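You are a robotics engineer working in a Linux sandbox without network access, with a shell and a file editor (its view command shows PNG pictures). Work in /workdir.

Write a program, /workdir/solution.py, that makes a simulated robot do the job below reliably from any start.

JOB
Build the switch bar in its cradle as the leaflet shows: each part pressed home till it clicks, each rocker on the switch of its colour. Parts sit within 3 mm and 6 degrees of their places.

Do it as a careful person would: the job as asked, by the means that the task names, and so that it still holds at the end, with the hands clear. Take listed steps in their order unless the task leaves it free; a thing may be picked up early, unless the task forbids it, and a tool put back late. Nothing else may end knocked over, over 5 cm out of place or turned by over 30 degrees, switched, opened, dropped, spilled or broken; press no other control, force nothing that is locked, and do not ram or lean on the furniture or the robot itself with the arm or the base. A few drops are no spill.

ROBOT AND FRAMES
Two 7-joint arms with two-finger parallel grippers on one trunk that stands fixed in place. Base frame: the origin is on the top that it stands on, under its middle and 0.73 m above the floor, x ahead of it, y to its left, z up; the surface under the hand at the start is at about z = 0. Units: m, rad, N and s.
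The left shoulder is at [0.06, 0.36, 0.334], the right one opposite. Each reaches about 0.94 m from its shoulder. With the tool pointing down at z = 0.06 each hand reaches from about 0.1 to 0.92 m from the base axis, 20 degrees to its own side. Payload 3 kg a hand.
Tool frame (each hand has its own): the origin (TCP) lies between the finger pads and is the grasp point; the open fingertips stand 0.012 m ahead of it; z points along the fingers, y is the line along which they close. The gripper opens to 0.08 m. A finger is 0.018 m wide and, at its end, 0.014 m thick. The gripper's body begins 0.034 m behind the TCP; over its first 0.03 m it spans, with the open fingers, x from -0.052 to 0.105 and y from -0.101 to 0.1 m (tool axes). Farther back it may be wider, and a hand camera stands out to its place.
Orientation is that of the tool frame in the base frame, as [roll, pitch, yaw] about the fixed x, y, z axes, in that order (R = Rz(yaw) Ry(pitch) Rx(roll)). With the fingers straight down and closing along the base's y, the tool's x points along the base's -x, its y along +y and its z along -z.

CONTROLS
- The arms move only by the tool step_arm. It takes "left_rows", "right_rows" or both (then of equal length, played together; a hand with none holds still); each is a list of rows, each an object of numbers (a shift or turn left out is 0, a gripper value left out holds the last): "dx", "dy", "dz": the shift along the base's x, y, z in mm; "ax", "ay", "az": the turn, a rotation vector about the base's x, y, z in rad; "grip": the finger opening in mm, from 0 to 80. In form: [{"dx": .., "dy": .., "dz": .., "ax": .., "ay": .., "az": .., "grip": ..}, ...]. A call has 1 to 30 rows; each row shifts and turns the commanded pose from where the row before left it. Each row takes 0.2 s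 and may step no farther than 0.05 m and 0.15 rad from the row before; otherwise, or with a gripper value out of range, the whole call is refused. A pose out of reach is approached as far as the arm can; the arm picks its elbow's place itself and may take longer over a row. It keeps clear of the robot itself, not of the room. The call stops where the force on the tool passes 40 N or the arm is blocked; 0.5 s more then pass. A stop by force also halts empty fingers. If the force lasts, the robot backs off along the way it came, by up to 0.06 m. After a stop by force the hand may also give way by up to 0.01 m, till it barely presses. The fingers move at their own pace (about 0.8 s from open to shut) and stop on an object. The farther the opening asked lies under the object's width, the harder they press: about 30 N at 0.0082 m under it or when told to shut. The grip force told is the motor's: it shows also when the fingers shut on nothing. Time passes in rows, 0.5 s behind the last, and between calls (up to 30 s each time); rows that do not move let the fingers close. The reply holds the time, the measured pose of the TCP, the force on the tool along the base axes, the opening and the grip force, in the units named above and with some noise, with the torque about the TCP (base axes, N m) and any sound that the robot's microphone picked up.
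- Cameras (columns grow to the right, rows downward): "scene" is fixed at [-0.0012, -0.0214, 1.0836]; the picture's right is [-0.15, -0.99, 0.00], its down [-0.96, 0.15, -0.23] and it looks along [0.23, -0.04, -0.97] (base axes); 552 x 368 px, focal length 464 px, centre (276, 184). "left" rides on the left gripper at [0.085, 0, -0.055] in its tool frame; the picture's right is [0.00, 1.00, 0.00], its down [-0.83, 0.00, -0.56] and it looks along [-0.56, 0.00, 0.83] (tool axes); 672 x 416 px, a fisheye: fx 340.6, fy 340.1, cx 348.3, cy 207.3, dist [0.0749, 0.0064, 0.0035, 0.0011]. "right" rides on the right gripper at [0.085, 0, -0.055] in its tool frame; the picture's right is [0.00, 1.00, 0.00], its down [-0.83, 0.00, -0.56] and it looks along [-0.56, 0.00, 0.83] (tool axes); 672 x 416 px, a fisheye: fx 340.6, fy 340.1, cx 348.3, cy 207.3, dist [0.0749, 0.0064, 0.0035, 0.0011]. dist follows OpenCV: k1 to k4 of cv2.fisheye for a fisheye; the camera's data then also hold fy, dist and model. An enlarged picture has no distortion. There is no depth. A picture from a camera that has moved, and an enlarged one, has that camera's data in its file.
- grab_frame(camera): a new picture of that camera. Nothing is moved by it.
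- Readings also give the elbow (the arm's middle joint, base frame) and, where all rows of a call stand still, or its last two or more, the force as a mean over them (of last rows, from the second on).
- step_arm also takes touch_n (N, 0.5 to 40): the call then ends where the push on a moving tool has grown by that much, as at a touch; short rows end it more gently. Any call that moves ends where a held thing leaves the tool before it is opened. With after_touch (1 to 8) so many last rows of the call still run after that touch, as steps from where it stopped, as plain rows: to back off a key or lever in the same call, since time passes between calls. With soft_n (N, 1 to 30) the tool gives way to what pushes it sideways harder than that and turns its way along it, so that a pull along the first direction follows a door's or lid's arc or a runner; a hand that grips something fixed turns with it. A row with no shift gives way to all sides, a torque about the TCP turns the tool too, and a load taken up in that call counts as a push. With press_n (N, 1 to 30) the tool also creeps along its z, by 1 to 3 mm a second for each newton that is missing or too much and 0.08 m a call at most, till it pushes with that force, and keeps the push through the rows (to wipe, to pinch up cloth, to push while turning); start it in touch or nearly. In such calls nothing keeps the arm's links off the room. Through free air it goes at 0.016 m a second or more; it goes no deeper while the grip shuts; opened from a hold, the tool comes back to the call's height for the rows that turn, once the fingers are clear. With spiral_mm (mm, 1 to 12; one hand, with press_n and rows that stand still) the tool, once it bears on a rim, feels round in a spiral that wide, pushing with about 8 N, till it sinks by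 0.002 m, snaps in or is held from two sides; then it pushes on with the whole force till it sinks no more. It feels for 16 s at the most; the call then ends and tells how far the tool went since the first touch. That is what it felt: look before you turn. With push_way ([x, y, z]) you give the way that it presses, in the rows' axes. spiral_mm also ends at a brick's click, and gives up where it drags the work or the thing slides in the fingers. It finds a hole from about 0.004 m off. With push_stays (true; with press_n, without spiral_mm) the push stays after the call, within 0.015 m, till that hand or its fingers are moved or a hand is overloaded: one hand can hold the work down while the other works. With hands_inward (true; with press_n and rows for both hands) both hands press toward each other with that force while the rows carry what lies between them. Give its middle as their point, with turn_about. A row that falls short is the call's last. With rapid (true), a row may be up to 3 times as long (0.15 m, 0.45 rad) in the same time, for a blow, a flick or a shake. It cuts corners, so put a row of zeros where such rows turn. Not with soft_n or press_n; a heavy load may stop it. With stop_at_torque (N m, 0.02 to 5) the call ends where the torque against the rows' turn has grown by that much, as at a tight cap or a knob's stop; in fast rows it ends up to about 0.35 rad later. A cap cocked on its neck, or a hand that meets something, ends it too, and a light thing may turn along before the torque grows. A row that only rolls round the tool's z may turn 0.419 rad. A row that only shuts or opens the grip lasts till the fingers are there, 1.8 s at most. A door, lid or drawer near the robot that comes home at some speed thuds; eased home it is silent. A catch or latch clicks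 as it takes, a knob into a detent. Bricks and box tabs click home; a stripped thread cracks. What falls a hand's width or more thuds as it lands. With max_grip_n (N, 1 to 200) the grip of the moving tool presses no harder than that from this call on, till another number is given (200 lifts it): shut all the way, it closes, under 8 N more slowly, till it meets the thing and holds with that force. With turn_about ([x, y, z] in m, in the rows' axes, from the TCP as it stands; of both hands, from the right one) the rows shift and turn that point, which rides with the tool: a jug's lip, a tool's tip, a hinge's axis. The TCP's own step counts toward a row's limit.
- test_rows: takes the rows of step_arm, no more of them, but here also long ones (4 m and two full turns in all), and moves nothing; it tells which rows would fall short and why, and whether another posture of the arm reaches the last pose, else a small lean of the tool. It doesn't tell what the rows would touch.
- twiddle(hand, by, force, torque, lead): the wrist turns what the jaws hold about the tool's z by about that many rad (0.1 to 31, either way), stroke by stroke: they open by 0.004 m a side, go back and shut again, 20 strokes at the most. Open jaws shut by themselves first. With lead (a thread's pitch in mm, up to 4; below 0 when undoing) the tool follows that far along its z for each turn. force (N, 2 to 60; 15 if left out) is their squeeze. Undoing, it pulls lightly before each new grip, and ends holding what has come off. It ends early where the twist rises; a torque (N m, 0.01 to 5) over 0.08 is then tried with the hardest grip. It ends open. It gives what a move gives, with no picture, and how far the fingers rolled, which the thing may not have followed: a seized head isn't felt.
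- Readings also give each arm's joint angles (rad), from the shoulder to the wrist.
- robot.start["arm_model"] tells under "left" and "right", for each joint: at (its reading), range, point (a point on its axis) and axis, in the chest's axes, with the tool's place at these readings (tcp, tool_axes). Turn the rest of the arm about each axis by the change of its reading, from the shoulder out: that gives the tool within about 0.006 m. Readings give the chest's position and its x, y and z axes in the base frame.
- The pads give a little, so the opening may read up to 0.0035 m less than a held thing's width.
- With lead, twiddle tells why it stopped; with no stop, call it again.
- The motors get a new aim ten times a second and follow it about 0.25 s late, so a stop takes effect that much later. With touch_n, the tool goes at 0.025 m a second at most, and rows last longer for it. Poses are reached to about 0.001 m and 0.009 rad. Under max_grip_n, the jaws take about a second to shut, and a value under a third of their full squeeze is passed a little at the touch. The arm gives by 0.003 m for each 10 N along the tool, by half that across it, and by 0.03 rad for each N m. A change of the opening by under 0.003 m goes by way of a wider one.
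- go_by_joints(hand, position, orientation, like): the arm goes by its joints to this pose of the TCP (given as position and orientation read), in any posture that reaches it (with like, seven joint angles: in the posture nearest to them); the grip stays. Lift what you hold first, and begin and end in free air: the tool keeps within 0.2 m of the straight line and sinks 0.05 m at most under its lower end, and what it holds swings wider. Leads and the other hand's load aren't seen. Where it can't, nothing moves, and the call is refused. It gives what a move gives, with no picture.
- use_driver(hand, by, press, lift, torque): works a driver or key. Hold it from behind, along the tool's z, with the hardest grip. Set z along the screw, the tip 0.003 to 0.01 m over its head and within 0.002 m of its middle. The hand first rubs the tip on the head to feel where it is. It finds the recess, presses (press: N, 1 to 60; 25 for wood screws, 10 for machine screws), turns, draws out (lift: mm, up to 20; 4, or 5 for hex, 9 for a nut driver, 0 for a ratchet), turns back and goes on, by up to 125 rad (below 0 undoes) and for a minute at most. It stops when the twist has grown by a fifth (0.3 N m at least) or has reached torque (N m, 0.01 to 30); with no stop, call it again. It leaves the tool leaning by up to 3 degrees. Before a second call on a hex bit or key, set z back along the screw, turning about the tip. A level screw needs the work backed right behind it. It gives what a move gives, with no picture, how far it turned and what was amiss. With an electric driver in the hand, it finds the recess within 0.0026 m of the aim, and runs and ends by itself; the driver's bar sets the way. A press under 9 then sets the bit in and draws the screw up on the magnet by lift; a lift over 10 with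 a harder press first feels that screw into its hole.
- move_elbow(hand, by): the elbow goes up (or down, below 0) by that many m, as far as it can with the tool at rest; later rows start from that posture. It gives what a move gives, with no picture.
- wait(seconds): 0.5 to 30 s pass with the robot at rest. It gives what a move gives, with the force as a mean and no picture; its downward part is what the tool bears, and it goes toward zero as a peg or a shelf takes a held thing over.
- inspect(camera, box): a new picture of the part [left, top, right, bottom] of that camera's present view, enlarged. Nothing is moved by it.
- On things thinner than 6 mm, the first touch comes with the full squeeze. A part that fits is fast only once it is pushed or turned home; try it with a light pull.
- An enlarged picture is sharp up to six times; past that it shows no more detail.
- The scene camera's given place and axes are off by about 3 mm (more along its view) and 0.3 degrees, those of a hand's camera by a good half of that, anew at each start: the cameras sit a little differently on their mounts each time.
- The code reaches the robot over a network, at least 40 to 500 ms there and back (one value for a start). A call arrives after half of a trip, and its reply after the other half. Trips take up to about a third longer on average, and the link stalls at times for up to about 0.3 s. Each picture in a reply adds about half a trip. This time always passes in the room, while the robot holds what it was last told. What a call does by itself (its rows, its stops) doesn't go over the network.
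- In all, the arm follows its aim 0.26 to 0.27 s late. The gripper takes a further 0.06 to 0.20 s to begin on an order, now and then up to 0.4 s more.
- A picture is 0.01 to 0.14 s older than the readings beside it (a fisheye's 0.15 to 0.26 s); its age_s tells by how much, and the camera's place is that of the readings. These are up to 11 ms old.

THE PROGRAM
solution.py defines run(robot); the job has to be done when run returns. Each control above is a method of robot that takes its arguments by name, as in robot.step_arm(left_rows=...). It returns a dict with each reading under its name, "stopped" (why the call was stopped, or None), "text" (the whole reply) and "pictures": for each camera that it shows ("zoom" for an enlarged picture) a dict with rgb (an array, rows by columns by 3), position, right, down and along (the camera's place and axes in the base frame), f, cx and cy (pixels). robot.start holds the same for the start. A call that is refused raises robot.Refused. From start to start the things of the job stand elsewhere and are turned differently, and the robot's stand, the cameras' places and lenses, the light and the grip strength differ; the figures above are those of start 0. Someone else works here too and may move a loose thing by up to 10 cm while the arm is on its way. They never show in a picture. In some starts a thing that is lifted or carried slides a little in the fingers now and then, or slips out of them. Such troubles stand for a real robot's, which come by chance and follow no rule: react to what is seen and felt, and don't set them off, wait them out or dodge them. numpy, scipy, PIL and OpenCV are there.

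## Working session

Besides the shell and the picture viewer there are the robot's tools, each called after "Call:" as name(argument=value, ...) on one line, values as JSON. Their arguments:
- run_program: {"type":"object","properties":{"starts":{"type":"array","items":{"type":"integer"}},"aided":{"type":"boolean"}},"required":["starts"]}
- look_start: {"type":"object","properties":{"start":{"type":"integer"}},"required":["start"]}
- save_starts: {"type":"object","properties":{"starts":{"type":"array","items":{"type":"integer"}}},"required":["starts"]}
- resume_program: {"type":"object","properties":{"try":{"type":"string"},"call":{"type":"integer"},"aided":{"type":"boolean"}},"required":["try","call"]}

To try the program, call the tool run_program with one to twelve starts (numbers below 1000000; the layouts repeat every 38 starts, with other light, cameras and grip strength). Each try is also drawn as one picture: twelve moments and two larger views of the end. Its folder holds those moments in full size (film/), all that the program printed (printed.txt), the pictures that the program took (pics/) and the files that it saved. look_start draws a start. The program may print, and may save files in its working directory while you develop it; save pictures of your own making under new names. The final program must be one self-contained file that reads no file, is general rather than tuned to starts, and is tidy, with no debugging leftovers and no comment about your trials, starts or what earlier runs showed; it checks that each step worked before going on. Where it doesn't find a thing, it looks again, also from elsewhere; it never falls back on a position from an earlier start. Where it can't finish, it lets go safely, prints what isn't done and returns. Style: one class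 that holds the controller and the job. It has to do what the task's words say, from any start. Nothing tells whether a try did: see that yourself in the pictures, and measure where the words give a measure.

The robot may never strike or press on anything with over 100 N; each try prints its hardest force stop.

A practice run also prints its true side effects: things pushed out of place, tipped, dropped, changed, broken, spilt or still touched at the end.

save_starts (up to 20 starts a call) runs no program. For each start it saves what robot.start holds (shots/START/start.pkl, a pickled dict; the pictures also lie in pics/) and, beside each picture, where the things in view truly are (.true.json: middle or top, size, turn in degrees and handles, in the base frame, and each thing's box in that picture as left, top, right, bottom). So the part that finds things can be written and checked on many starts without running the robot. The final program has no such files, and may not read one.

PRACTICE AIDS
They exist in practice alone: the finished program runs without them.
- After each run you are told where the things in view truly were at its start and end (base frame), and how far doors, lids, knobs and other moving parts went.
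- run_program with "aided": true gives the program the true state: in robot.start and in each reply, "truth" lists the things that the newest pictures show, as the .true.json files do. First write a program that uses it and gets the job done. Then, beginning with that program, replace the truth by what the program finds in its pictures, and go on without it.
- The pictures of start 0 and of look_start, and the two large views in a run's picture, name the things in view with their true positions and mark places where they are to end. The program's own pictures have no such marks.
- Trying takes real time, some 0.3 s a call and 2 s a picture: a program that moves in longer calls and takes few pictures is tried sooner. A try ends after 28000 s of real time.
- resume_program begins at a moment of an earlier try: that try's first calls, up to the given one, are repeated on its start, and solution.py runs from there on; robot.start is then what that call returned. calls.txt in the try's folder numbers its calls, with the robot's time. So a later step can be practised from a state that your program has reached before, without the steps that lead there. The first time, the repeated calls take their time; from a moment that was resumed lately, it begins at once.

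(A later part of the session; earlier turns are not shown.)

Call:
run_program(starts=[86,87,88,89,90,91,92,93,94,95,96,97], aided=true)

```text
start 86: the program ran to its end; ended at 709 s after 387 calls; force stops 0; side effects: none; picture: runs/052_start86/film.png
truly, at the start (base frame, m): grey back box middle [0.385, 0.048, 0.013], turned -90.0 degrees; red terminal strip middle [0.155, -0.131, 0.008], turned -178.0 degrees; blue terminal strip middle [0.4, -0.199, 0.008], turned -8.0 degrees; black grid middle [0.485, 0.075, 0.015], turned -89.0 degrees; black pilot module middle [0.377, 0.181, 0.014], turned 148.0 degrees; red switch module middle [0.391, -0.129, 0.013], turned 100.0 degrees; blue switch module middle [0.224, -0.01, 0.013], turned 61.0 degrees; grey dimmer module middle [0.301, 0.222, 0.014], turned -167.0 degrees; white outlet module middle [0.163, -0.035, 0.011], turned -75.0 degrees; white outlet module middle [0.117, 0.169, 0.011], turned 141.0 degrees; white face plate middle [0.49, -0.145, 0.015], turned -89.0 degrees; orange lens middle [0.274, -0.271, 0.007], turned 51.0 degrees; red rocker middle [0.377, -0.341, 0.006], turned 93.0 degrees; blue rocker middle [0.524, -0.305, 0.006], turned 153.0 degrees; cream dimmer knob middle [0.466, -0.347, 0.008], turned -177.0 degrees; switch bar leaflet middle [0.642, -0.014, 0.133], turned -89.0 degrees
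truly, at the end (base frame, m): grey back box middle [0.294, -0.011, 0.021], turned -90.0 degrees; blue terminal strip middle [0.294, -0.051, 0.019], turned -90.0 degrees; black grid middle [0.294, -0.011, 0.034], turned -90.0 degrees; black pilot module middle [0.295, 0.049, 0.043], turned 90.0 degrees; red switch module middle [0.295, 0.025, 0.042], turned 90.0 degrees; blue switch module middle [0.295, 0.001, 0.042], turned 90.0 degrees; grey dimmer module middle [0.295, -0.023, 0.043], turned 90.0 degrees; white outlet module middle [0.295, -0.047, 0.04], turned 90.0 degrees; white outlet module middle [0.295, -0.07, 0.04], turned 90.0 degrees; white face plate middle [0.294, -0.011, 0.043], turned -90.0 degrees; orange lens middle [0.295, 0.049, 0.057], turned 112.0 degrees; red rocker middle [0.295, 0.025, 0.056], turned 90.0 degrees; blue rocker middle [0.295, 0.001, 0.056], turned 90.0 degrees; cream dimmer knob middle [0.295, -0.023, 0.058], turned -175.0 degrees; yellow bulb middle [0.435, 0.61, 0.041], turned -90.0 degrees; wooden lamp base middle [0.305, 0.57, 0.017], turned -90.0 degrees
The switch bar is built.
blue rocker:reloc knob:gone

start 87: the program ran to its end; ended at 979 s after 464 calls; force stops 0; side effects: none; picture: runs/052_start87/film.png
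truly, at the start (base frame, m): grey back box middle [0.322, 0.163, 0.013], turned -71.0 degrees; red terminal strip middle [0.131, -0.135, 0.008], turned 65.0 degrees; blue terminal strip middle [0.258, -0.372, 0.008], turned -76.0 degrees; black grid middle [0.44, 0.1, 0.015], turned -90.0 degrees; black pilot module middle [0.075, 0.13, 0.014], turned 134.0 degrees; red switch module middle [0.347, -0.11, 0.013], turned 111.0 degrees; blue switch module middle [0.223, 0.144, 0.013], turned -72.0 degrees; white outlet module middle [0.13, 0.095, 0.011], turned 21.0 degrees; white outlet module middle [0.332, -0.004, 0.011], turned 109.0 degrees; white face plate middle [0.44, -0.12, 0.015], turned -90.0 degrees; orange lens middle [0.461, -0.246, 0.007], turned 121.0 degrees; red rocker middle [0.181, -0.046, 0.006], turned -55.0 degrees; blue rocker middle [0.295, -0.183, 0.006], turned 44.0 degrees; cream dimmer knob middle [0.33, -0.058, 0.008], turned 54.0 degrees; switch bar leaflet middle [0.593, 0.014, 0.133], turned -91.0 degrees; test board leaflet middle [0.586, 0.57, 0.133], turned -90.0 degrees
truly, at the end (base frame, m): grey back box middle [0.164, 0.18, 0.013], turned -178.0 degrees; black grid middle [0.164, 0.18, 0.026], turned -178.0 degrees; black pilot module middle [0.224, 0.181, 0.035], turned 2.0 degrees; red switch module middle [0.2, 0.182, 0.034], turned 1.0 degrees; blue switch module middle [0.176, 0.181, 0.034], turned -178.0 degrees; grey dimmer module middle [0.152, 0.179, 0.036], turned -178.0 degrees; white outlet module middle [0.104, 0.178, 0.032], turned -178.0 degrees; white outlet module middle [0.128, 0.179, 0.032], turned 1.0 degrees; white face plate middle [0.164, 0.18, 0.035], turned -178.0 degrees; orange lens middle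 [0.224, 0.181, 0.049], turned 108.0 degrees; red rocker middle [0.2, 0.182, 0.048], turned -179.0 degrees; blue rocker middle [0.295, -0.183, 0.006], turned 44.0 degrees; cream dimmer knob middle [0.33, -0.058, 0.008], turned 54.0 degrees; yellow bulb middle [0.385, 0.61, 0.041], turned -90.0 degrees; yellow fuse middle [0.37, 0.525, 0.014], turned -90.0 degrees; wooden lamp base middle [0.255, 0.57, 0.017], turned -90.0 degrees
Not fitted: red rocker, blue rocker, knob
blue strip:reloc red rocker:reloc red rocker:POP red rocker:nothome red rocker:tilt90 red rocker:miss red rocker:miss red rocker:miss red rocker:FAIL

start 88: the program ran to its end; ended at 962 s after 425 calls; force stops 0; side effects: none; picture: runs/052_start88/film.png
truly, at the start (base frame, m): grey back box middle [0.397, -0.076, 0.013], turned 98.0 degrees; red terminal strip middle [0.089, -0.208, 0.008], turned 30.0 degrees; blue terminal strip middle [0.431, -0.224, 0.008], turned 94.0 degrees; black grid middle [0.49, 0.05, 0.015], turned -90.0 degrees; black pilot module middle [0.323, 0.142, 0.014], turned -62.0 degrees; red switch module middle [0.396, 0.094, 0.013], turned 12.0 degrees; blue switch module middle [0.057, 0.205, 0.013], turned -84.0 degrees; grey dimmer module middle [0.12, 0.064, 0.014], turned -65.0 degrees; white outlet module middle [0.231, 0.071, 0.011], turned -48.0 degrees; white outlet module middle [0.175, -0.092, 0.011], turned -159.0 degrees; white face plate middle [0.49, -0.17, 0.015], turned -90.0 degrees; orange lens middle [0.106, -0.066, 0.007], turned 113.0 degrees; red rocker middle [0.173, -0.215, 0.006], turned 165.0 degrees; blue rocker middle [0.366, -0.314, 0.006], turned -153.0 degrees; cream dimmer knob middle [0.267, -0.26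, 0.008], turned 130.0 degrees; switch bar leaflet middle [0.638, -0.036, 0.133], turned -90.0 degrees
truly, at the end (base frame, m): grey back box middle [0.295, -0.059, 0.021], turned -90.0 degrees; blue terminal strip middle [0.295, -0.099, 0.019], turned 90.0 degrees; black grid middle [0.295, -0.059, 0.034], turned -90.0 degrees; black pilot module middle [0.295, 0.001, 0.043], turned -90.0 degrees; red switch module middle [0.295, -0.023, 0.042], turned -90.0 degrees; blue switch module middle [0.295, -0.047, 0.042], turned -91.0 degrees; grey dimmer module middle [0.295, -0.071, 0.043], turned -90.0 degrees; white outlet module middle [0.295, -0.095, 0.04], turned -90.0 degrees; white outlet module middle [0.295, -0.12, 0.04], turned -90.0 degrees; white face plate middle [0.295, -0.059, 0.043], turned -90.0 degrees; orange lens middle [0.295, 0.001, 0.057], turned -112.0 degrees; red rocker middle [0.295, -0.023, 0.056], turned 90.0 degrees; blue rocker middle [0.295, -0.047, 0.056], turned -90.0 degrees; cream dimmer knob middle [0.295, -0.071, 0.058], turned 174.0 degrees; yellow bulb middle [0.435, 0.56, 0.041], turned -90.0 degrees; wooden lamp base middle [0.305, 0.52, 0.017], turned -90.0 degrees
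The switch bar is built.
red strip:reach red strip:reloc red strip:reach red strip:reach red strip:joints dimmer:reloc dimmer:miss dimmer:gone red rocker:reloc

start 89: the program ran to its end; ended at 764 s after 424 calls; force stops 0; side effects: none; picture: runs/052_start89/film.png
truly, at the start (base frame, m): grey back box middle [0.397, 0.053, 0.013], turned -87.0 degrees; red terminal strip middle [0.485, -0.24, 0.008], turned 11.0 degrees; blue terminal strip middle [0.157, 0.101, 0.008], turned 171.0 degrees; black grid middle [0.492, 0.16, 0.015], turned -90.0 degrees; black pilot module middle [0.232, 0.049, 0.014], turned 171.0 degrees; red switch module middle [0.147, 0.004, 0.013], turned 160.0 degrees; blue switch module middle [0.515, 0.313, 0.013], turned 43.0 degrees; grey dimmer module middle [0.418, 0.245, 0.014], turned 86.0 degrees; white outlet module middle [0.164, 0.296, 0.011], turned -135.0 degrees; white outlet module middle [0.367, 0.174, 0.011], turned 94.0 degrees; white face plate middle [0.493, -0.06, 0.015], turned -90.0 degrees; orange lens middle [0.227, -0.271, 0.007], turned -159.0 degrees; red rocker middle [0.205, -0.019, 0.006], turned 55.0 degrees; blue rocker middle [0.211, -0.192, 0.006], turned 61.0 degrees; cream dimmer knob middle [0.389, -0.168, 0.008], turned 85.0 degrees; switch bar leaflet middle [0.645, -0.061, 0.133], turned -91.0 degrees
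truly, at the end (base frame, m): grey back box middle [0.295, 0.041, 0.021], turned -90.0 degrees; black grid middle [0.295, 0.041, 0.034], turned -90.0 degrees; black pilot module middle [0.295, 0.101, 0.043], turned 90.0 degrees; red switch module middle [0.295, 0.077, 0.042], turned 90.0 degrees; blue switch module middle [0.295, 0.053, 0.042], turned -90.0 degrees; grey dimmer module middle [0.295, 0.029, 0.043], turned 90.0 degrees; white outlet module middle [0.295, -0.019, 0.04], turned -90.0 degrees; white outlet module middle [0.295, 0.005, 0.04], turned 90.0 degrees; white face plate middle [0.295, 0.041, 0.043], turned -90.0 degrees; orange lens middle [0.295, 0.101, 0.057], turned -99.0 degrees; red rocker middle [0.295, 0.077, 0.056], turned 90.0 degrees; blue rocker middle [0.295, 0.053, 0.056], turned 91.0 degrees; cream dimmer knob middle [0.295, 0.029, 0.058], turned 175.0 degrees; yellow bulb middle [0.435, 0.66, 0.041], turned -90.0 degrees; wooden lamp base middle [0.305, 0.62, 0.017], turned -90.0 degrees; nightlight middle [0.267, -0.58, 0.01], turned -93.0 degrees
The switch bar is built.
pilot:gone first outlet:DROP(t4 d110 left75 z82) second outlet:reloc second outlet:reach

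start 90: the program ran to its end; ended at 763 s after 363 calls; force stops 0; side effects: none; picture: runs/052_start90/film.png
truly, at the start (base frame, m): grey back box middle [0.398, -0.108, 0.013], turned -82.0 degrees; red terminal strip middle [0.413, -0.309, 0.008], turned -147.0 degrees; blue terminal strip middle [0.471, -0.452, 0.008], turned -165.0 degrees; black grid middle [0.49, 0.0, 0.015], turned -90.0 degrees; black pilot module middle [0.435, 0.113, 0.014], turned 2.0 degrees; red switch module middle [0.208, -0.122, 0.013], turned -48.0 degrees; blue switch module middle [0.236, 0.103, 0.013], turned 116.0 degrees; grey dimmer module middle [0.204, -0.051, 0.014], turned -161.0 degrees; white outlet module middle [0.315, 0.065, 0.011], turned -31.0 degrees; white outlet module middle [0.396, 0.028, 0.011], turned -55.0 degrees; white face plate middle [0.49, -0.22, 0.015], turned -90.0 degrees; orange lens middle [0.355, -0.246, 0.007], turned -34.0 degrees; red rocker middle [0.131, -0.104, 0.006], turned -169.0 degrees; blue rocker middle [0.19, -0.37, 0.006], turned 17.0 degrees; cream dimmer knob middle [0.282, -0.266, 0.008], turned -98.0 degrees; brass lamp shell middle [0.405, 0.195, 0.013], turned -90.0 degrees
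truly, at the end (base frame, m): grey back box middle [0.295, -0.11, 0.021], turned -90.0 degrees; red terminal strip middle [0.295, -0.07, 0.019], turned 90.0 degrees; black grid middle [0.295, -0.11, 0.034], turned -90.0 degrees; black pilot module middle [0.296, -0.05, 0.043], turned 90.0 degrees; red switch module middle [0.296, -0.074, 0.042], turned -91.0 degrees; blue switch module middle [0.296, -0.098, 0.042], turned 90.0 degrees; grey dimmer module middle [0.296, -0.122, 0.043], turned -90.0 degrees; white outlet module middle [0.296, -0.17, 0.04], turned -91.0 degrees; white outlet module middle [0.296, -0.146, 0.04], turned -90.0 degrees; white face plate middle [0.295, -0.11, 0.043], turned -90.0 degrees; orange lens middle [0.296, -0.051, 0.057], turned -49.0 degrees; red rocker middle [0.296, -0.074, 0.056], turned -90.0 degrees; blue rocker middle [0.296, -0.098, 0.056], turned 90.0 degrees; cream dimmer knob middle [0.296, -0.122, 0.058], turned -68.0 degrees; yellow bulb middle [0.435, 0.51, 0.041], turned -90.0 degrees; bulb stand middle [0.435, 0.57, 0.01], turned -90.0 degrees
The switch bar is built.
grid:joints blue rocker:reloc blue rocker:reach

start 91: the program ran to its end; ended at 786 s after 363 calls; force stops 0; side effects: none; picture: runs/052_start91/film.png
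truly, at the start (base frame, m): grey back box middle [0.395, 0.023, 0.013], turned -84.0 degrees; red terminal strip middle [0.515, -0.281, 0.008], turned -164.0 degrees; blue terminal strip middle [0.211, -0.052, 0.008], turned -154.0 degrees; black grid middle [0.484, 0.077, 0.015], turned -89.0 degrees; black pilot module middle [0.378, 0.17, 0.014], turned -128.0 degrees; grey dimmer module middle [0.17, 0.243, 0.014], turned 136.0 degrees; white outlet module middle [0.467, 0.236, 0.011], turned -120.0 degrees; white outlet module middle [0.254, 0.225, 0.011], turned -106.0 degrees; white face plate middle [0.488, -0.143, 0.015], turned -89.0 degrees; orange lens middle [0.41, -0.188, 0.007], turned 123.0 degrees; red rocker middle [0.465, -0.367, 0.006], turned 42.0 degrees; blue rocker middle [0.37, -0.147, 0.006], turned 103.0 degrees; cream dimmer knob middle [0.266, -0.229, 0.008], turned -86.0 degrees; switch bar leaflet middle [0.636, -0.01, 0.133], turned -90.0 degrees; brass lamp shell middle [0.405, 0.295, 0.013], turned -90.0 degrees; black skirt ring middle [0.405, 0.365, 0.014], turned -90.0 degrees
truly, at the end (base frame, m): grey back box middle [0.295, -0.01, 0.021], turned -90.0 degrees; red terminal strip middle [0.295, 0.03, 0.019], turned -90.0 degrees; blue terminal strip middle [0.295, -0.05, 0.019], turned 90.0 degrees; black grid middle [0.295, -0.01, 0.034], turned -90.0 degrees; black pilot module middle [0.296, 0.049, 0.043], turned -90.0 degrees; red switch module middle [0.296, 0.025, 0.042], turned -90.0 degrees; blue switch module middle [0.296, 0.001, 0.042], turned -90.0 degrees; grey dimmer module middle [0.296, -0.023, 0.043], turned 90.0 degrees; white outlet module middle [0.295, -0.046, 0.04], turned -90.0 degrees; white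 outlet module middle [0.295, -0.07, 0.04], turned -90.0 degrees; white face plate middle [0.295, -0.01, 0.043], turned -90.0 degrees; orange lens middle [0.296, 0.049, 0.057], turned -117.0 degrees; red rocker middle [0.296, 0.025, 0.056], turned 90.0 degrees; blue rocker middle [0.296, 0.001, 0.056], turned 90.0 degrees; cream dimmer knob middle [0.296, -0.023, 0.058], turned 4.0 degrees; yellow bulb middle [0.435, 0.61, 0.041], turned -90.0 degrees
The switch bar is built.
pilot:slid4 red rocker:gone

start 92: the program ran to its end; ended at 667 s after 372 calls; force stops 0; side effects: none; picture: runs/052_start92/film.png
truly, at the start (base frame, m): grey back box middle [0.345, -0.069, 0.013], turned -96.0 degrees; red terminal strip middle [0.131, 0.028, 0.008], turned 25.0 degrees; blue terminal strip middle [0.301, -0.328, 0.008], turned -146.0 degrees; black grid middle [0.44, 0.05, 0.015], turned -90.0 degrees; black pilot module middle [0.112, 0.204, 0.014], turned -135.0 degrees; red switch module middle [0.258, 0.111, 0.013], turned -84.0 degrees; blue switch module middle [0.348, 0.109, 0.013], turned 3.0 degrees; grey dimmer module middle [0.139, -0.028, 0.014], turned -97.0 degrees; white outlet module middle [0.094, 0.089, 0.011], turned 106.0 degrees; white outlet module middle [0.425, 0.195, 0.011], turned 130.0 degrees; white face plate middle [0.44, -0.17, 0.015], turned -90.0 degrees; orange lens middle [0.292, -0.44, 0.007], turned 179.0 degrees; red rocker middle [0.146, -0.11, 0.006], turned 69.0 degrees; blue rocker middle [0.054, -0.146, 0.006], turned -124.0 degrees; cream dimmer knob middle [0.272, 0.156, 0.008], turned 154.0 degrees; switch bar leaflet middle [0.589, -0.068, 0.133], turned -90.0 degrees
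truly, at the end (base frame, m): grey back box middle [0.245, -0.061, 0.021], turned -90.0 degrees; black grid middle [0.245, -0.061, 0.034], turned -90.0 degrees; black pilot module middle [0.245, -0.001, 0.043], turned -90.0 degrees; red switch module middle [0.246, -0.025, 0.042], turned -90.0 degrees; blue switch module middle [0.246, -0.048, 0.042], turned -90.0 degrees; grey dimmer module middle [0.245, -0.073, 0.043], turned -90.0 degrees; white outlet module middle [0.245, -0.121, 0.04], turned 90.0 degrees; white outlet module middle [0.245, -0.097, 0.04], turned 90.0 degrees; white face plate middle [0.245, -0.061, 0.043], turned -90.0 degrees; orange lens middle [0.245, -0.001, 0.057], turned -152.0 degrees; red rocker middle [0.246, -0.025, 0.056], turned 90.0 degrees; blue rocker middle [0.246, -0.048, 0.056], turned -90.0 degrees; cream dimmer knob middle [0.245, -0.073, 0.058], turned 168.0 degrees; yellow bulb middle [0.385, 0.56, 0.041], turned -90.0 degrees; bulb stand middle [0.385, 0.62, 0.01], turned -90.0 degrees; wooden lamp base middle [0.255, 0.52, 0.017], turned -90.0 degrees
The switch bar is built.
pilot:reloc

start 93: the program ran to its end; ended at 689 s after 376 calls; force stops 0; side effects: none; picture: runs/052_start93/film.png
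truly, at the start (base frame, m): grey back box middle [0.399, -0.149, 0.013], turned -91.0 degrees; red terminal strip middle [0.324, -0.33, 0.008], turned 73.0 degrees; blue terminal strip middle [0.185, -0.055, 0.008], turned -65.0 degrees; black grid middle [0.485, -0.023, 0.015], turned -92.0 degrees; black pilot module middle [0.513, 0.205, 0.014], turned 111.0 degrees; red switch module middle [0.223, 0.028, 0.013], turned -10.0 degrees; blue switch module middle [0.156, -0.144, 0.013], turned 151.0 degrees; white outlet module middle [0.404, 0.111, 0.011], turned 68.0 degrees; white outlet module middle [0.305, 0.107, 0.011], turned 56.0 degrees; white face plate middle [0.479, -0.243, 0.015], turned -92.0 degrees; orange lens middle [0.287, -0.422, 0.007], turned -32.0 degrees; red rocker middle [0.212, -0.327, 0.006], turned -60.0 degrees; blue rocker middle [0.444, -0.455, 0.006], turned -125.0 degrees; cream dimmer knob middle [0.175, -0.201, 0.008], turned -78.0 degrees; switch bar leaflet middle [0.645, -0.096, 0.133], turned -89.0 degrees; frame rest middle [0.482, -0.133, 0.005], turned -92.0 degrees
truly, at the end (base frame, m): grey back box middle [0.295, -0.11, 0.021], turned -90.0 degrees; red terminal strip middle [0.295, -0.07, 0.019], turned 90.0 degrees; black grid middle [0.295, -0.11, 0.034], turned -90.0 degrees; black pilot module middle [0.296, -0.05, 0.043], turned 90.0 degrees; red switch module middle [0.296, -0.074, 0.042], turned 90.0 degrees; blue switch module middle [0.296, -0.098, 0.042], turned 90.0 degrees; grey dimmer module middle [0.295, -0.122, 0.043], turned 90.0 degrees; white outlet module middle [0.296, -0.17, 0.04], turned 89.0 degrees; white outlet module middle [0.296, -0.146, 0.04], turned -90.0 degrees; white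 face plate middle [0.295, -0.11, 0.043], turned -90.0 degrees; orange lens middle [0.296, -0.05, 0.057], turned -63.0 degrees; red rocker middle [0.296, -0.074, 0.056], turned -91.0 degrees; blue rocker middle [0.296, -0.098, 0.056], turned 90.0 degrees; cream dimmer knob middle [0.295, -0.122, 0.058], turned -48.0 degrees; yellow bulb middle [0.435, 0.51, 0.041], turned -90.0 degrees; bulb stand middle [0.435, 0.57, 0.01], turned -90.0 degrees
The switch bar is built.
first outlet:joints red rocker:reloc red rocker:reach

start 94: the program ran to its end; ended at 398 s after 456 calls; force stops 0; side effects: none; picture: runs/052_start94/film.png
truly, at the start (base frame, m): grey back box middle [0.178, 0.039, 0.013], turned -85.0 degrees; red terminal strip middle [0.171, -0.308, 0.008], turned -100.0 degrees; blue terminal strip middle [0.228, -0.489, 0.008], turned -121.0 degrees; black grid middle [0.482, -0.07, 0.015], turned -90.0 degrees; black pilot module middle [0.41, -0.059, 0.014], turned 124.0 degrees; red switch module middle [0.29, -0.03, 0.013], turned -37.0 degrees; blue switch module middle [0.163, -0.14, 0.013], turned 69.0 degrees; grey dimmer module middle [0.207, -0.2, 0.014], turned 169.0 degrees; white outlet module middle [0.399, 0.036, 0.011], turned -71.0 degrees; white outlet module middle [0.487, 0.135, 0.011], turned -37.0 degrees; white face plate middle [0.483, -0.29, 0.015], turned -90.0 degrees; orange lens middle [0.382, -0.117, 0.007], turned 97.0 degrees; red rocker middle [0.391, -0.269, 0.006], turned 79.0 degrees; blue rocker middle [0.509, -0.438, 0.006], turned 62.0 degrees; cream dimmer knob middle [0.367, -0.346, 0.008], turned -122.0 degrees; switch bar leaflet middle [0.644, -0.207, 0.133], turned -89.0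 degrees
truly, at the end (base frame, m): grey back box middle [0.295, -0.21, 0.021], turned -90.0 degrees; red terminal strip middle [0.175, -0.321, 0.005], turned -162.0 degrees; blue terminal strip middle [0.228, -0.489, 0.008], turned -121.0 degrees; black grid middle [0.482, -0.07, 0.015], turned -90.0 degrees; black pilot module middle [0.41, -0.059, 0.014], turned 124.0 degrees; red switch module middle [0.29, -0.03, 0.013], turned -37.0 degrees; blue switch module middle [0.163, -0.14, 0.013], turned 69.0 degrees; grey dimmer module middle [0.207, -0.2, 0.014], turned 169.0 degrees; white outlet module middle [0.399, 0.036, 0.011], turned -71.0 degrees; white outlet module middle [0.487, 0.135, 0.011], turned -37.0 degrees; white face plate middle [0.483, -0.29, 0.015], turned -90.0 degrees; orange lens middle [0.382, -0.117, 0.007], turned 97.0 degrees; red rocker middle [0.391, -0.269, 0.006], turned 79.0 degrees; blue rocker middle [0.509, -0.438, 0.006], turned 62.0 degrees; cream dimmer knob middle [0.367, -0.346, 0.008], turned -122.0 degrees; cream holder foot middle [0.26, 0.615, 0.012], turned -90.0 degrees
Not fitted: red strip, blue strip, grid, pilot, red switch, blue switch, dimmer, first outlet, second outlet, face plate, lens, red rocker, blue rocker, knob
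red strip:reloc red strip:miss red strip:reloc red strip:joints red strip:reloc red strip:reach red strip:reach red strip:reach red strip:tilt90 red strip:noplan red strip:FAIL

start 95: the program ran to its end; ended at 809 s after 467 calls; force stops 0; side effects: none; picture: runs/052_start95/film.png
truly, at the start (base frame, m): grey back box middle [0.397, -0.13, 0.013], turned -101.0 degrees; red terminal strip middle [0.176, -0.049, 0.008], turned 177.0 degrees; blue terminal strip middle [0.393, -0.373, 0.008], turned 106.0 degrees; black grid middle [0.499, -0.039, 0.015], turned -92.0 degrees; black pilot module middle [0.156, 0.023, 0.014], turned -13.0 degrees; red switch module middle [0.183, -0.195, 0.013], turned 36.0 degrees; blue switch module middle [0.583, 0.158, 0.013], turned 36.0 degrees; grey dimmer module middle [0.457, 0.125, 0.014], turned -35.0 degrees; white outlet module middle [0.33, 0.088, 0.011], turned 58.0 degrees; white outlet module middle [0.375, 0.032, 0.011], turned -138.0 degrees; white face plate middle [0.492, -0.259, 0.015], turned -92.0 degrees; orange lens middle [0.238, -0.136, 0.007], turned 95.0 degrees; red rocker middle [0.203, 0.019, 0.006], turned 4.0 degrees; blue rocker middle [0.318, -0.41, 0.006], turned -112.0 degrees; cream dimmer knob middle [0.048, -0.229, 0.008], turned -174.0 degrees; brass lamp shell middle [0.405, 0.195, 0.013], turned -90.0 degrees
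truly, at the end (base frame, m): grey back box middle [0.295, -0.11, 0.021], turned -90.0 degrees; black grid middle [0.295, -0.11, 0.034], turned -90.0 degrees; black pilot module middle [0.295, -0.05, 0.043], turned 90.0 degrees; red switch module middle [0.296, -0.074, 0.042], turned 90.0 degrees; blue switch module middle [0.296, -0.098, 0.042], turned 90.0 degrees; grey dimmer module middle [0.296, -0.122, 0.043], turned -90.0 degrees; white outlet module middle [0.296, -0.17, 0.04], turned 90.0 degrees; white outlet module middle [0.296, -0.146, 0.04], turned -90.0 degrees; white face plate middle [0.295, -0.11, 0.043], turned -90.0 degrees; orange lens middle [0.295, -0.05, 0.057], turned 2.0 degrees; red rocker middle [0.296, -0.074, 0.056], turned 90.0 degrees; blue rocker middle [0.296, -0.098, 0.056], turned -90.0 degrees; cream dimmer knob middle [0.296, -0.122, 0.058], turned -173.0 degrees; yellow bulb middle [0.435, 0.51, 0.041], turned -90.0 degrees; bulb stand middle [0.435, 0.57, 0.01], turned -90.0 degrees; wooden lamp base middle [0.305, 0.47, 0.017], turned -90.0 degrees
The switch bar is built.
back box:miss back box:gone red switch:slid3 blue switch:reloc lens:badgrip knob:reloc knob:free knob:free knob:free knob:joints

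start 96: the program ran to its end; ended at 772 s after 378 calls; force stops 0; side effects: none; picture: runs/052_start96/film.png
truly, at the start (base frame, m): grey back box middle [0.395, 0.073, 0.013], turned -96.0 degrees; red terminal strip middle [0.17, -0.168, 0.008], turned 133.0 degrees; blue terminal strip middle [0.4, -0.108, 0.008], turned 59.0 degrees; black grid middle [0.481, 0.164, 0.015], turned -89.0 degrees; black pilot module middle [0.334, 0.266, 0.014], turned -115.0 degrees; red switch module middle [0.491, 0.348, 0.013], turned -45.0 degrees; blue switch module middle [0.179, 0.083, 0.013], turned 78.0 degrees; grey dimmer module middle [0.245, 0.248, 0.014], turned -153.0 degrees; white outlet module middle [0.389, 0.29, 0.011], turned -11.0 degrees; white face plate middle [0.485, -0.056, 0.015], turned -89.0 degrees; orange lens middle [0.208, 0.021, 0.007], turned -99.0 degrees; red rocker middle [0.313, -0.082, 0.006], turned -55.0 degrees; blue rocker middle [0.38, -0.206, 0.006], turned 45.0 degrees; cream dimmer knob middle [0.188, 0.133, 0.008], turned -37.0 degrees; brass lamp shell middle [0.405, 0.395, 0.013], turned -90.0 degrees; black skirt ring middle [0.405, 0.465, 0.014], turned -90.0 degrees
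truly, at the end (base frame, m): grey back box middle [0.295, 0.09, 0.021], turned -90.0 degrees; blue terminal strip middle [0.295, 0.05, 0.019], turned 90.0 degrees; black grid middle [0.295, 0.09, 0.034], turned -90.0 degrees; black pilot module middle [0.295, 0.15, 0.043], turned -90.0 degrees; red switch module middle [0.295, 0.126, 0.042], turned -90.0 degrees; blue switch module middle [0.295, 0.102, 0.042], turned 90.0 degrees; grey dimmer module middle [0.295, 0.078, 0.043], turned -90.0 degrees; white outlet module middle [0.295, 0.054, 0.04], turned -91.0 degrees; white outlet module middle [0.295, 0.03, 0.04], turned 90.0 degrees; white face plate middle [0.295, 0.09, 0.043], turned -90.0 degrees; orange lens middle [0.295, 0.15, 0.057], turned 171.0 degrees; red rocker middle [0.295, 0.126, 0.056], turned -90.0 degrees; blue rocker middle [0.295, 0.102, 0.056], turned 90.0 degrees; cream dimmer knob middle [0.295, 0.078, 0.058], turned -81.0 degrees; yellow bulb middle [0.435, 0.71, 0.041], turned -90.0 degrees; timer middle [0.266, -0.61, 0.011], turned -88.0 degrees
The switch bar is built.
blue strip:joints red switch:gone

start 97: the program ran to its end; ended at 663 s after 372 calls; force stops 0; side effects: none; picture: runs/052_start97/film.png
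truly, at the start (base frame, m): grey back box middle [0.389, -0.063, 0.013], turned -94.0 degrees; red terminal strip middle [0.361, -0.311, 0.008], turned 66.0 degrees; blue terminal strip middle [0.142, -0.019, 0.008], turned 35.0 degrees; black grid middle [0.484, 0.036, 0.015], turned -89.0 degrees; black pilot module middle [0.206, -0.018, 0.014], turned -157.0 degrees; red switch module middle [0.144, 0.13, 0.013], turned 79.0 degrees; blue switch module middle [0.15, 0.197, 0.013], turned -124.0 degrees; grey dimmer module middle [0.34, 0.094, 0.014], turned -29.0 degrees; white outlet module middle [0.479, 0.206, 0.011], turned -8.0 degrees; white outlet module middle [0.167, 0.045, 0.011], turned 179.0 degrees; white face plate middle [0.489, -0.184, 0.015], turned -89.0 degrees; orange lens middle [0.209, -0.215, 0.007], turned 106.0 degrees; red rocker middle [0.203, -0.264, 0.006], turned -141.0 degrees; blue rocker middle [0.155, -0.232, 0.006], turned -19.0 degrees; cream dimmer knob middle [0.358, -0.203, 0.008], turned 140.0 degrees; brass lamp shell middle [0.405, 0.245, 0.013], turned -90.0 degrees
truly, at the end (base frame, m): grey back box middle [0.296, -0.06, 0.021], turned -90.0 degrees; black grid middle [0.296, -0.06, 0.034], turned -90.0 degrees; black pilot module middle [0.296, 0.0, 0.043], turned 90.0 degrees; red switch module middle [0.296, -0.024, 0.042], turned 90.0 degrees; blue switch module middle [0.296, -0.048, 0.042], turned 90.0 degrees; grey dimmer module middle [0.296, -0.072, 0.043], turned -90.0 degrees; white outlet module middle [0.296, -0.096, 0.04], turned -90.0 degrees; white outlet module middle [0.296, -0.12, 0.04], turned 89.0 degrees; white face plate middle [0.296, -0.06, 0.043], turned -90.0 degrees; orange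 lens middle [0.296, 0.0, 0.057], turned 135.0 degrees; red rocker middle [0.296, -0.024, 0.056], turned -91.0 degrees; blue rocker middle [0.296, -0.048, 0.056], turned -91.0 degrees; cream dimmer knob middle [0.296, -0.072, 0.058], turned 50.0 degrees; yellow bulb middle [0.435, 0.56, 0.041], turned -90.0 degrees; wooden lamp base middle [0.305, 0.52, 0.017], turned -90.0 degrees; nightlight middle [0.268, -0.679, 0.01], turned -93.0 degrees
The switch bar is built.
blue switch:reloc blue rocker:reloc
```

```bash
cd /workdir; sed -n '/== red rocker/,$p' runs/052_start87/log.txt | grep -v "^   test\|truth" | cut -c1-220 | head -70
```

```text
== red rocker t 598.8
 plan t=598.8 right seats=False cost 21 strain 1 pitch 0 roll 0 w19 open 37 at [179.8 -47.4   0. ] tests 0 cpu 2
  ## EVENT reloc
   ! 605.8 ['head pan, tilt: [-0.279, 1.201]']
 hover v64 True [ 0.1 -1.5  0.   0.   0.   0.4]
   ! 608.1 ['head pan, tilt: [-0.279, 1.201]']
   ! 612.0 ['head pan, tilt: [-0.279, 1.201]']
   ! 613.6 ['head pan, tilt: [-0.279, 1.201]']
 take True w 18.4 [-0.8 -0.8  0.2 -0.2  0.1  0.1]
   ! 615.6 ['head pan, tilt: [-0.279, 1.201]']
   ! 618.8 ['head pan, tilt: [-0.279, 1.201]']
   ! 620.8 ['head pan, tilt: [-0.279, 1.201]']
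   ! 624.0 ['head pan, tilt: [-0.279, 1.201]']
   ! 625.5 ['head pan, tilt: [-0.279, 1.201]']
   ! 627.9 ['head pan, tilt: [-0.279, 1.201]']
 plan t=627.9 right seats=True cost 0 strain 0 pitch 0 roll 0 w28 open 40 at [199.7 180.9   0. ] tests 0 cpu 0
   ! 633.4 ['head pan, tilt: [-0.279, 1.201]']
 hover v65 True [0.5 3.1 0.  0.  0.  0.6]
   ! 636.0 ['head pan, tilt: [-0.279, 1.201]']
   ! 639.8 ['head pan, tilt: [-0.279, 1.201]']
   ! 641.4 ['head pan, tilt: [-0.279, 1.201]']
 take True w 27.0 [ 0.2 -0.3  1.2  0.1  0.1  0. ]
 grip v66 [-0.2 -0.  -1.2 -0.1 -0.1 -0. ] bias [ 0.8  0.  -0.8  0.   1.4  0. ] agree 0.99
   ! 644.0 ['head pan, tilt: [-0.279, 1.201]']
   ! 646.8 ['head pan, tilt: [-0.279, 1.201]']
 slid v67 [-0.   0.   0.   0.  -0.1 -0. ] w 27.0
   ! 649.1 ['head pan, tilt: [-0.279, 1.201]']
    {'touch_n': 5} 5 True [ 0.7 -0.8 16.2 -0.  -0.1  0.1] F [0.3, 0.5, 1.3] 
   ! 653.2 ['head pan, tilt: [-0.279, 1.201]', 'heard: snap']
    {'touch_n': 7} 20 False [ 0.1  0.5 -0.  -0.  -0.2  0.1] F [0.3, 0.4, 1.7] click
   ! 654.9 ['head pan, tilt: [-0.279, 1.201]']
    {'press_n': 13} 4 True [ 0.1  0.3 -0.2 -0.1 -0.2  0.1] F [-0.6, -1.2, 11.1] click
   ! 656.4 ['head pan, tilt: [-0.279, 1.201]']
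   ! 658.0 ['head pan, tilt: [-0.279, 1.201]', 'heard: pop']
  ## EVENT POP
    open [-0.7 -2.1 -0.9] F [0.1, -0.3, 0.4] w 37.9
   ! 659.6 ['head pan, tilt: [-0.279, 1.201]']
   ! 661.3 ['head pan, tilt: [-0.279, 1.201]']
    {'press_n': 19} 4 True [ 0.6 -0.5 -2.1  0.  -0.1 -0.1] F [-2.1, -5.2, 18.2] 
   ! 662.9 ['head pan, tilt: [-0.279, 1.201]']
    {'press_n': 25} 4 True [ 1.  -0.7 -2.3  0.  -0.2 -0.2] F [-3.0, -5.0, 26.1] 
   ! 665.5 ['head pan, tilt: [-0.279, 1.201]']
 home False
  ## EVENT nothome
   ! 671.0 ['head pan, tilt: [-0.279, 1.201]']
   ! 672.3 ['head pan, tilt: [-0.279, 1.201]']
   ! 673.9 ['head pan, tilt: [-0.279, 1.201]']
   ! 676.4 ['head pan, tilt: [-0.279, 1.201]']
   ! 683.6 ['head pan, tilt: [-0.279, 1.201]']
   ! 686.8 ['head pan, tilt: [-0.279, 1.201]']
   ! 688.4 ['head pan, tilt: [-0.279, 1.201]']
   elbow 614 -> 634 (639) 2s [-0.377, -0.642, -0.309, 2.576, -0.192, 1.19, 0.143]
   ! 693.7 ['head pan, tilt: [-0.279, 1.201]']
   ! 701.0 ['head pan, tilt: [-0.279, 1.201]']
   ! 708.6 ['head pan, tilt: [-0.279, 1.201]']
   ! 711.6 ['head pan, tilt: [-0.279, 1.201]']
   ! 717.4 ['head pan, tilt: [-0.279, 1.201]']
   ! 719.2 ['head pan, tilt: [-0.279, 1.201]']
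   elbow 569 -> 602 (606) 2s [0.801, 0.367, 0.44, 2.356, -0.065, 0.337, -0.826]
   ! 726.2 ['head pan, tilt: [-0.279, 1.201]']
   ! 727.7 ['head pan, tilt: [-0.279, 1.201]']
   elbow 555 -> 572 (579) 2s [0.901, 0.501, 0.4, 2.033, -0.204, 0.826, -2.772]
   ! 731.1 ['head pan, tilt: [-0.279, 1.201]']
 examine v72 [202.2 168.1   5.5] 0.30 [198.9 176.9  43.3] tilt 0
   ! 752.7 ['head pan, tilt: [-0.279, 1.201]']
   ! 756.0 ['head pan, tilt: [-0.279, 1.201]']
   ! 761.8 ['head pan, tilt: [-0.279, 1.201]']
   ! 769.6 ['head pan, tilt: [-0.279, 1.201]']
   ! 776.9 ['head pan, tilt: [-0.279, 1.201]']
   ! 780.3 ['head pan, tilt: [-0.279, 1.201]']
```

```bash
cd /workdir; sed -n '/== red strip/,$p' runs/052_start94/log.txt | grep -v "^   test\|^left_\|^chest\|^time_s\|wrist_\|_width\|finger_\|allow a turn" | cut -c1-250 | head -70
```

```text
== red strip t 158.5
 plan t=183.5 left seats=False cost 110 strain 36 pitch 55 roll 0 w64 open 80 at [ 170.4 -307.9    0. ] tests 119 cpu 7
  ## EVENT reloc
 hover v19 True [ 0.4 -0.3  0.   0.   0.   0.1]
 take False w 79.9 [ 35.1  -0.4 -24.5   0.2   0.1   0.1]
  ## EVENT miss
   elbow 457 -> 475 (478) 15s [1.011, 0.876, 0.246, 1.602, 0.97, 1.009, 0.841]
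   elbow 615 -> 637 (641) 1s [-0.375, -0.632, -0.307, 2.573, -0.195, 1.187, 0.148]
 plan t=258.7 left seats=False cost 119 strain 46 pitch -26 roll 0 w9 open 26 at [ 170.8 -307.5    0. ] tests 197 cpu 11
  ## EVENT reloc
  ## EVENT joints
   q [0.784, -0.461, 0.016, 2.519, 0.007, 1.082, -0.618]
 hover v20 True [ -2.8   3.6  -0.    0.    0.  -61.1]
 plan t=313.0 left seats=False cost 76 strain 21 pitch -16 roll 0 w9 open 21 at [ 166.7 -309.7    0. ] tests 7 cpu 5
  ## EVENT reloc
   ! 325.1 ['left hand out of reach, approached as far as the arm can: row 1']
  ## EVENT reach
left hand out of reach, approached as far as the arm can: row 1
right_position: [0.3284, -0.6014, 0.3576]
right_orientation: [3.137, 0.003, 2.442]
right_joint angles: [-0.391, -0.639, -0.304, 2.581, -0.188, 1.18, 0.136]
right_elbow: [-0.0638, -0.3353, 0.6357]
   elbow 488 -> 488 (511) 1s [0.794, 0.864, 0.597, 1.712, -0.265, 0.686, -1.386]
 hover v21 True [0.2 0.5 0.  0.  0.  0. ]
 take True w 8.0 [-0.8 -0.7 -0.6 -0.2 -0.1 -0.1]
   ! 337.4 ["left hand out of reach, approached as far as the arm can: row 9 (row 9: the arm would meet the robot's body; short by 0.007 m and 0.052 rad)"]
  ## EVENT reach
left hand out of reach, approached as far as the arm can: row 9 (row 9: the arm would meet the robot's body; short by 0.007 m and 0.052 rad)
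right_position: [0.3284, -0.6014, 0.3576]
right_orientation: [3.137, 0.003, 2.442]
right_joint angles: [-0.391, -0.639, -0.304, 2.581, -0.188, 1.18, 0.136]
right_elbow: [-0.0638, -0.3353, 0.6357]
   ! 347.6 ['left hand out of reach, approached as far as the arm can: row 1']
  ## EVENT reach
left hand out of reach, approached as far as the arm can: row 1
right_position: [0.3284, -0.6014, 0.3576]
right_orientation: [3.137, 0.003, 2.442]
right_joint angles: [-0.391, -0.639, -0.304, 2.581, -0.188, 1.18, 0.136]
right_elbow: [-0.0638, -0.3353, 0.6357]
   elbow 487 -> 487 (524) 1s [0.67, 0.888, 0.749, 1.721, -0.407, 0.742, -1.295]
 examine v26 [ 174.6 -321.6    4.5] 0.71 [ 174.9 -321.5    4.6] tilt 90
  ## EVENT tilt90
 find v26 True [ 189.  -299.9   87.1] [ 172.6 -314.4    4.6   89.2   14.    14. ]
   truth {'name': 'red terminal strip', 'centre': [0.175, -0.321, 0.005], 'size': [0.064, 0.009, 0.015], 'yaw': -162.0, 'tilt': 90, 'foot_top_z': [0.0, 0.009]}
  ## EVENT noplan
  ## EVENT FAIL
```

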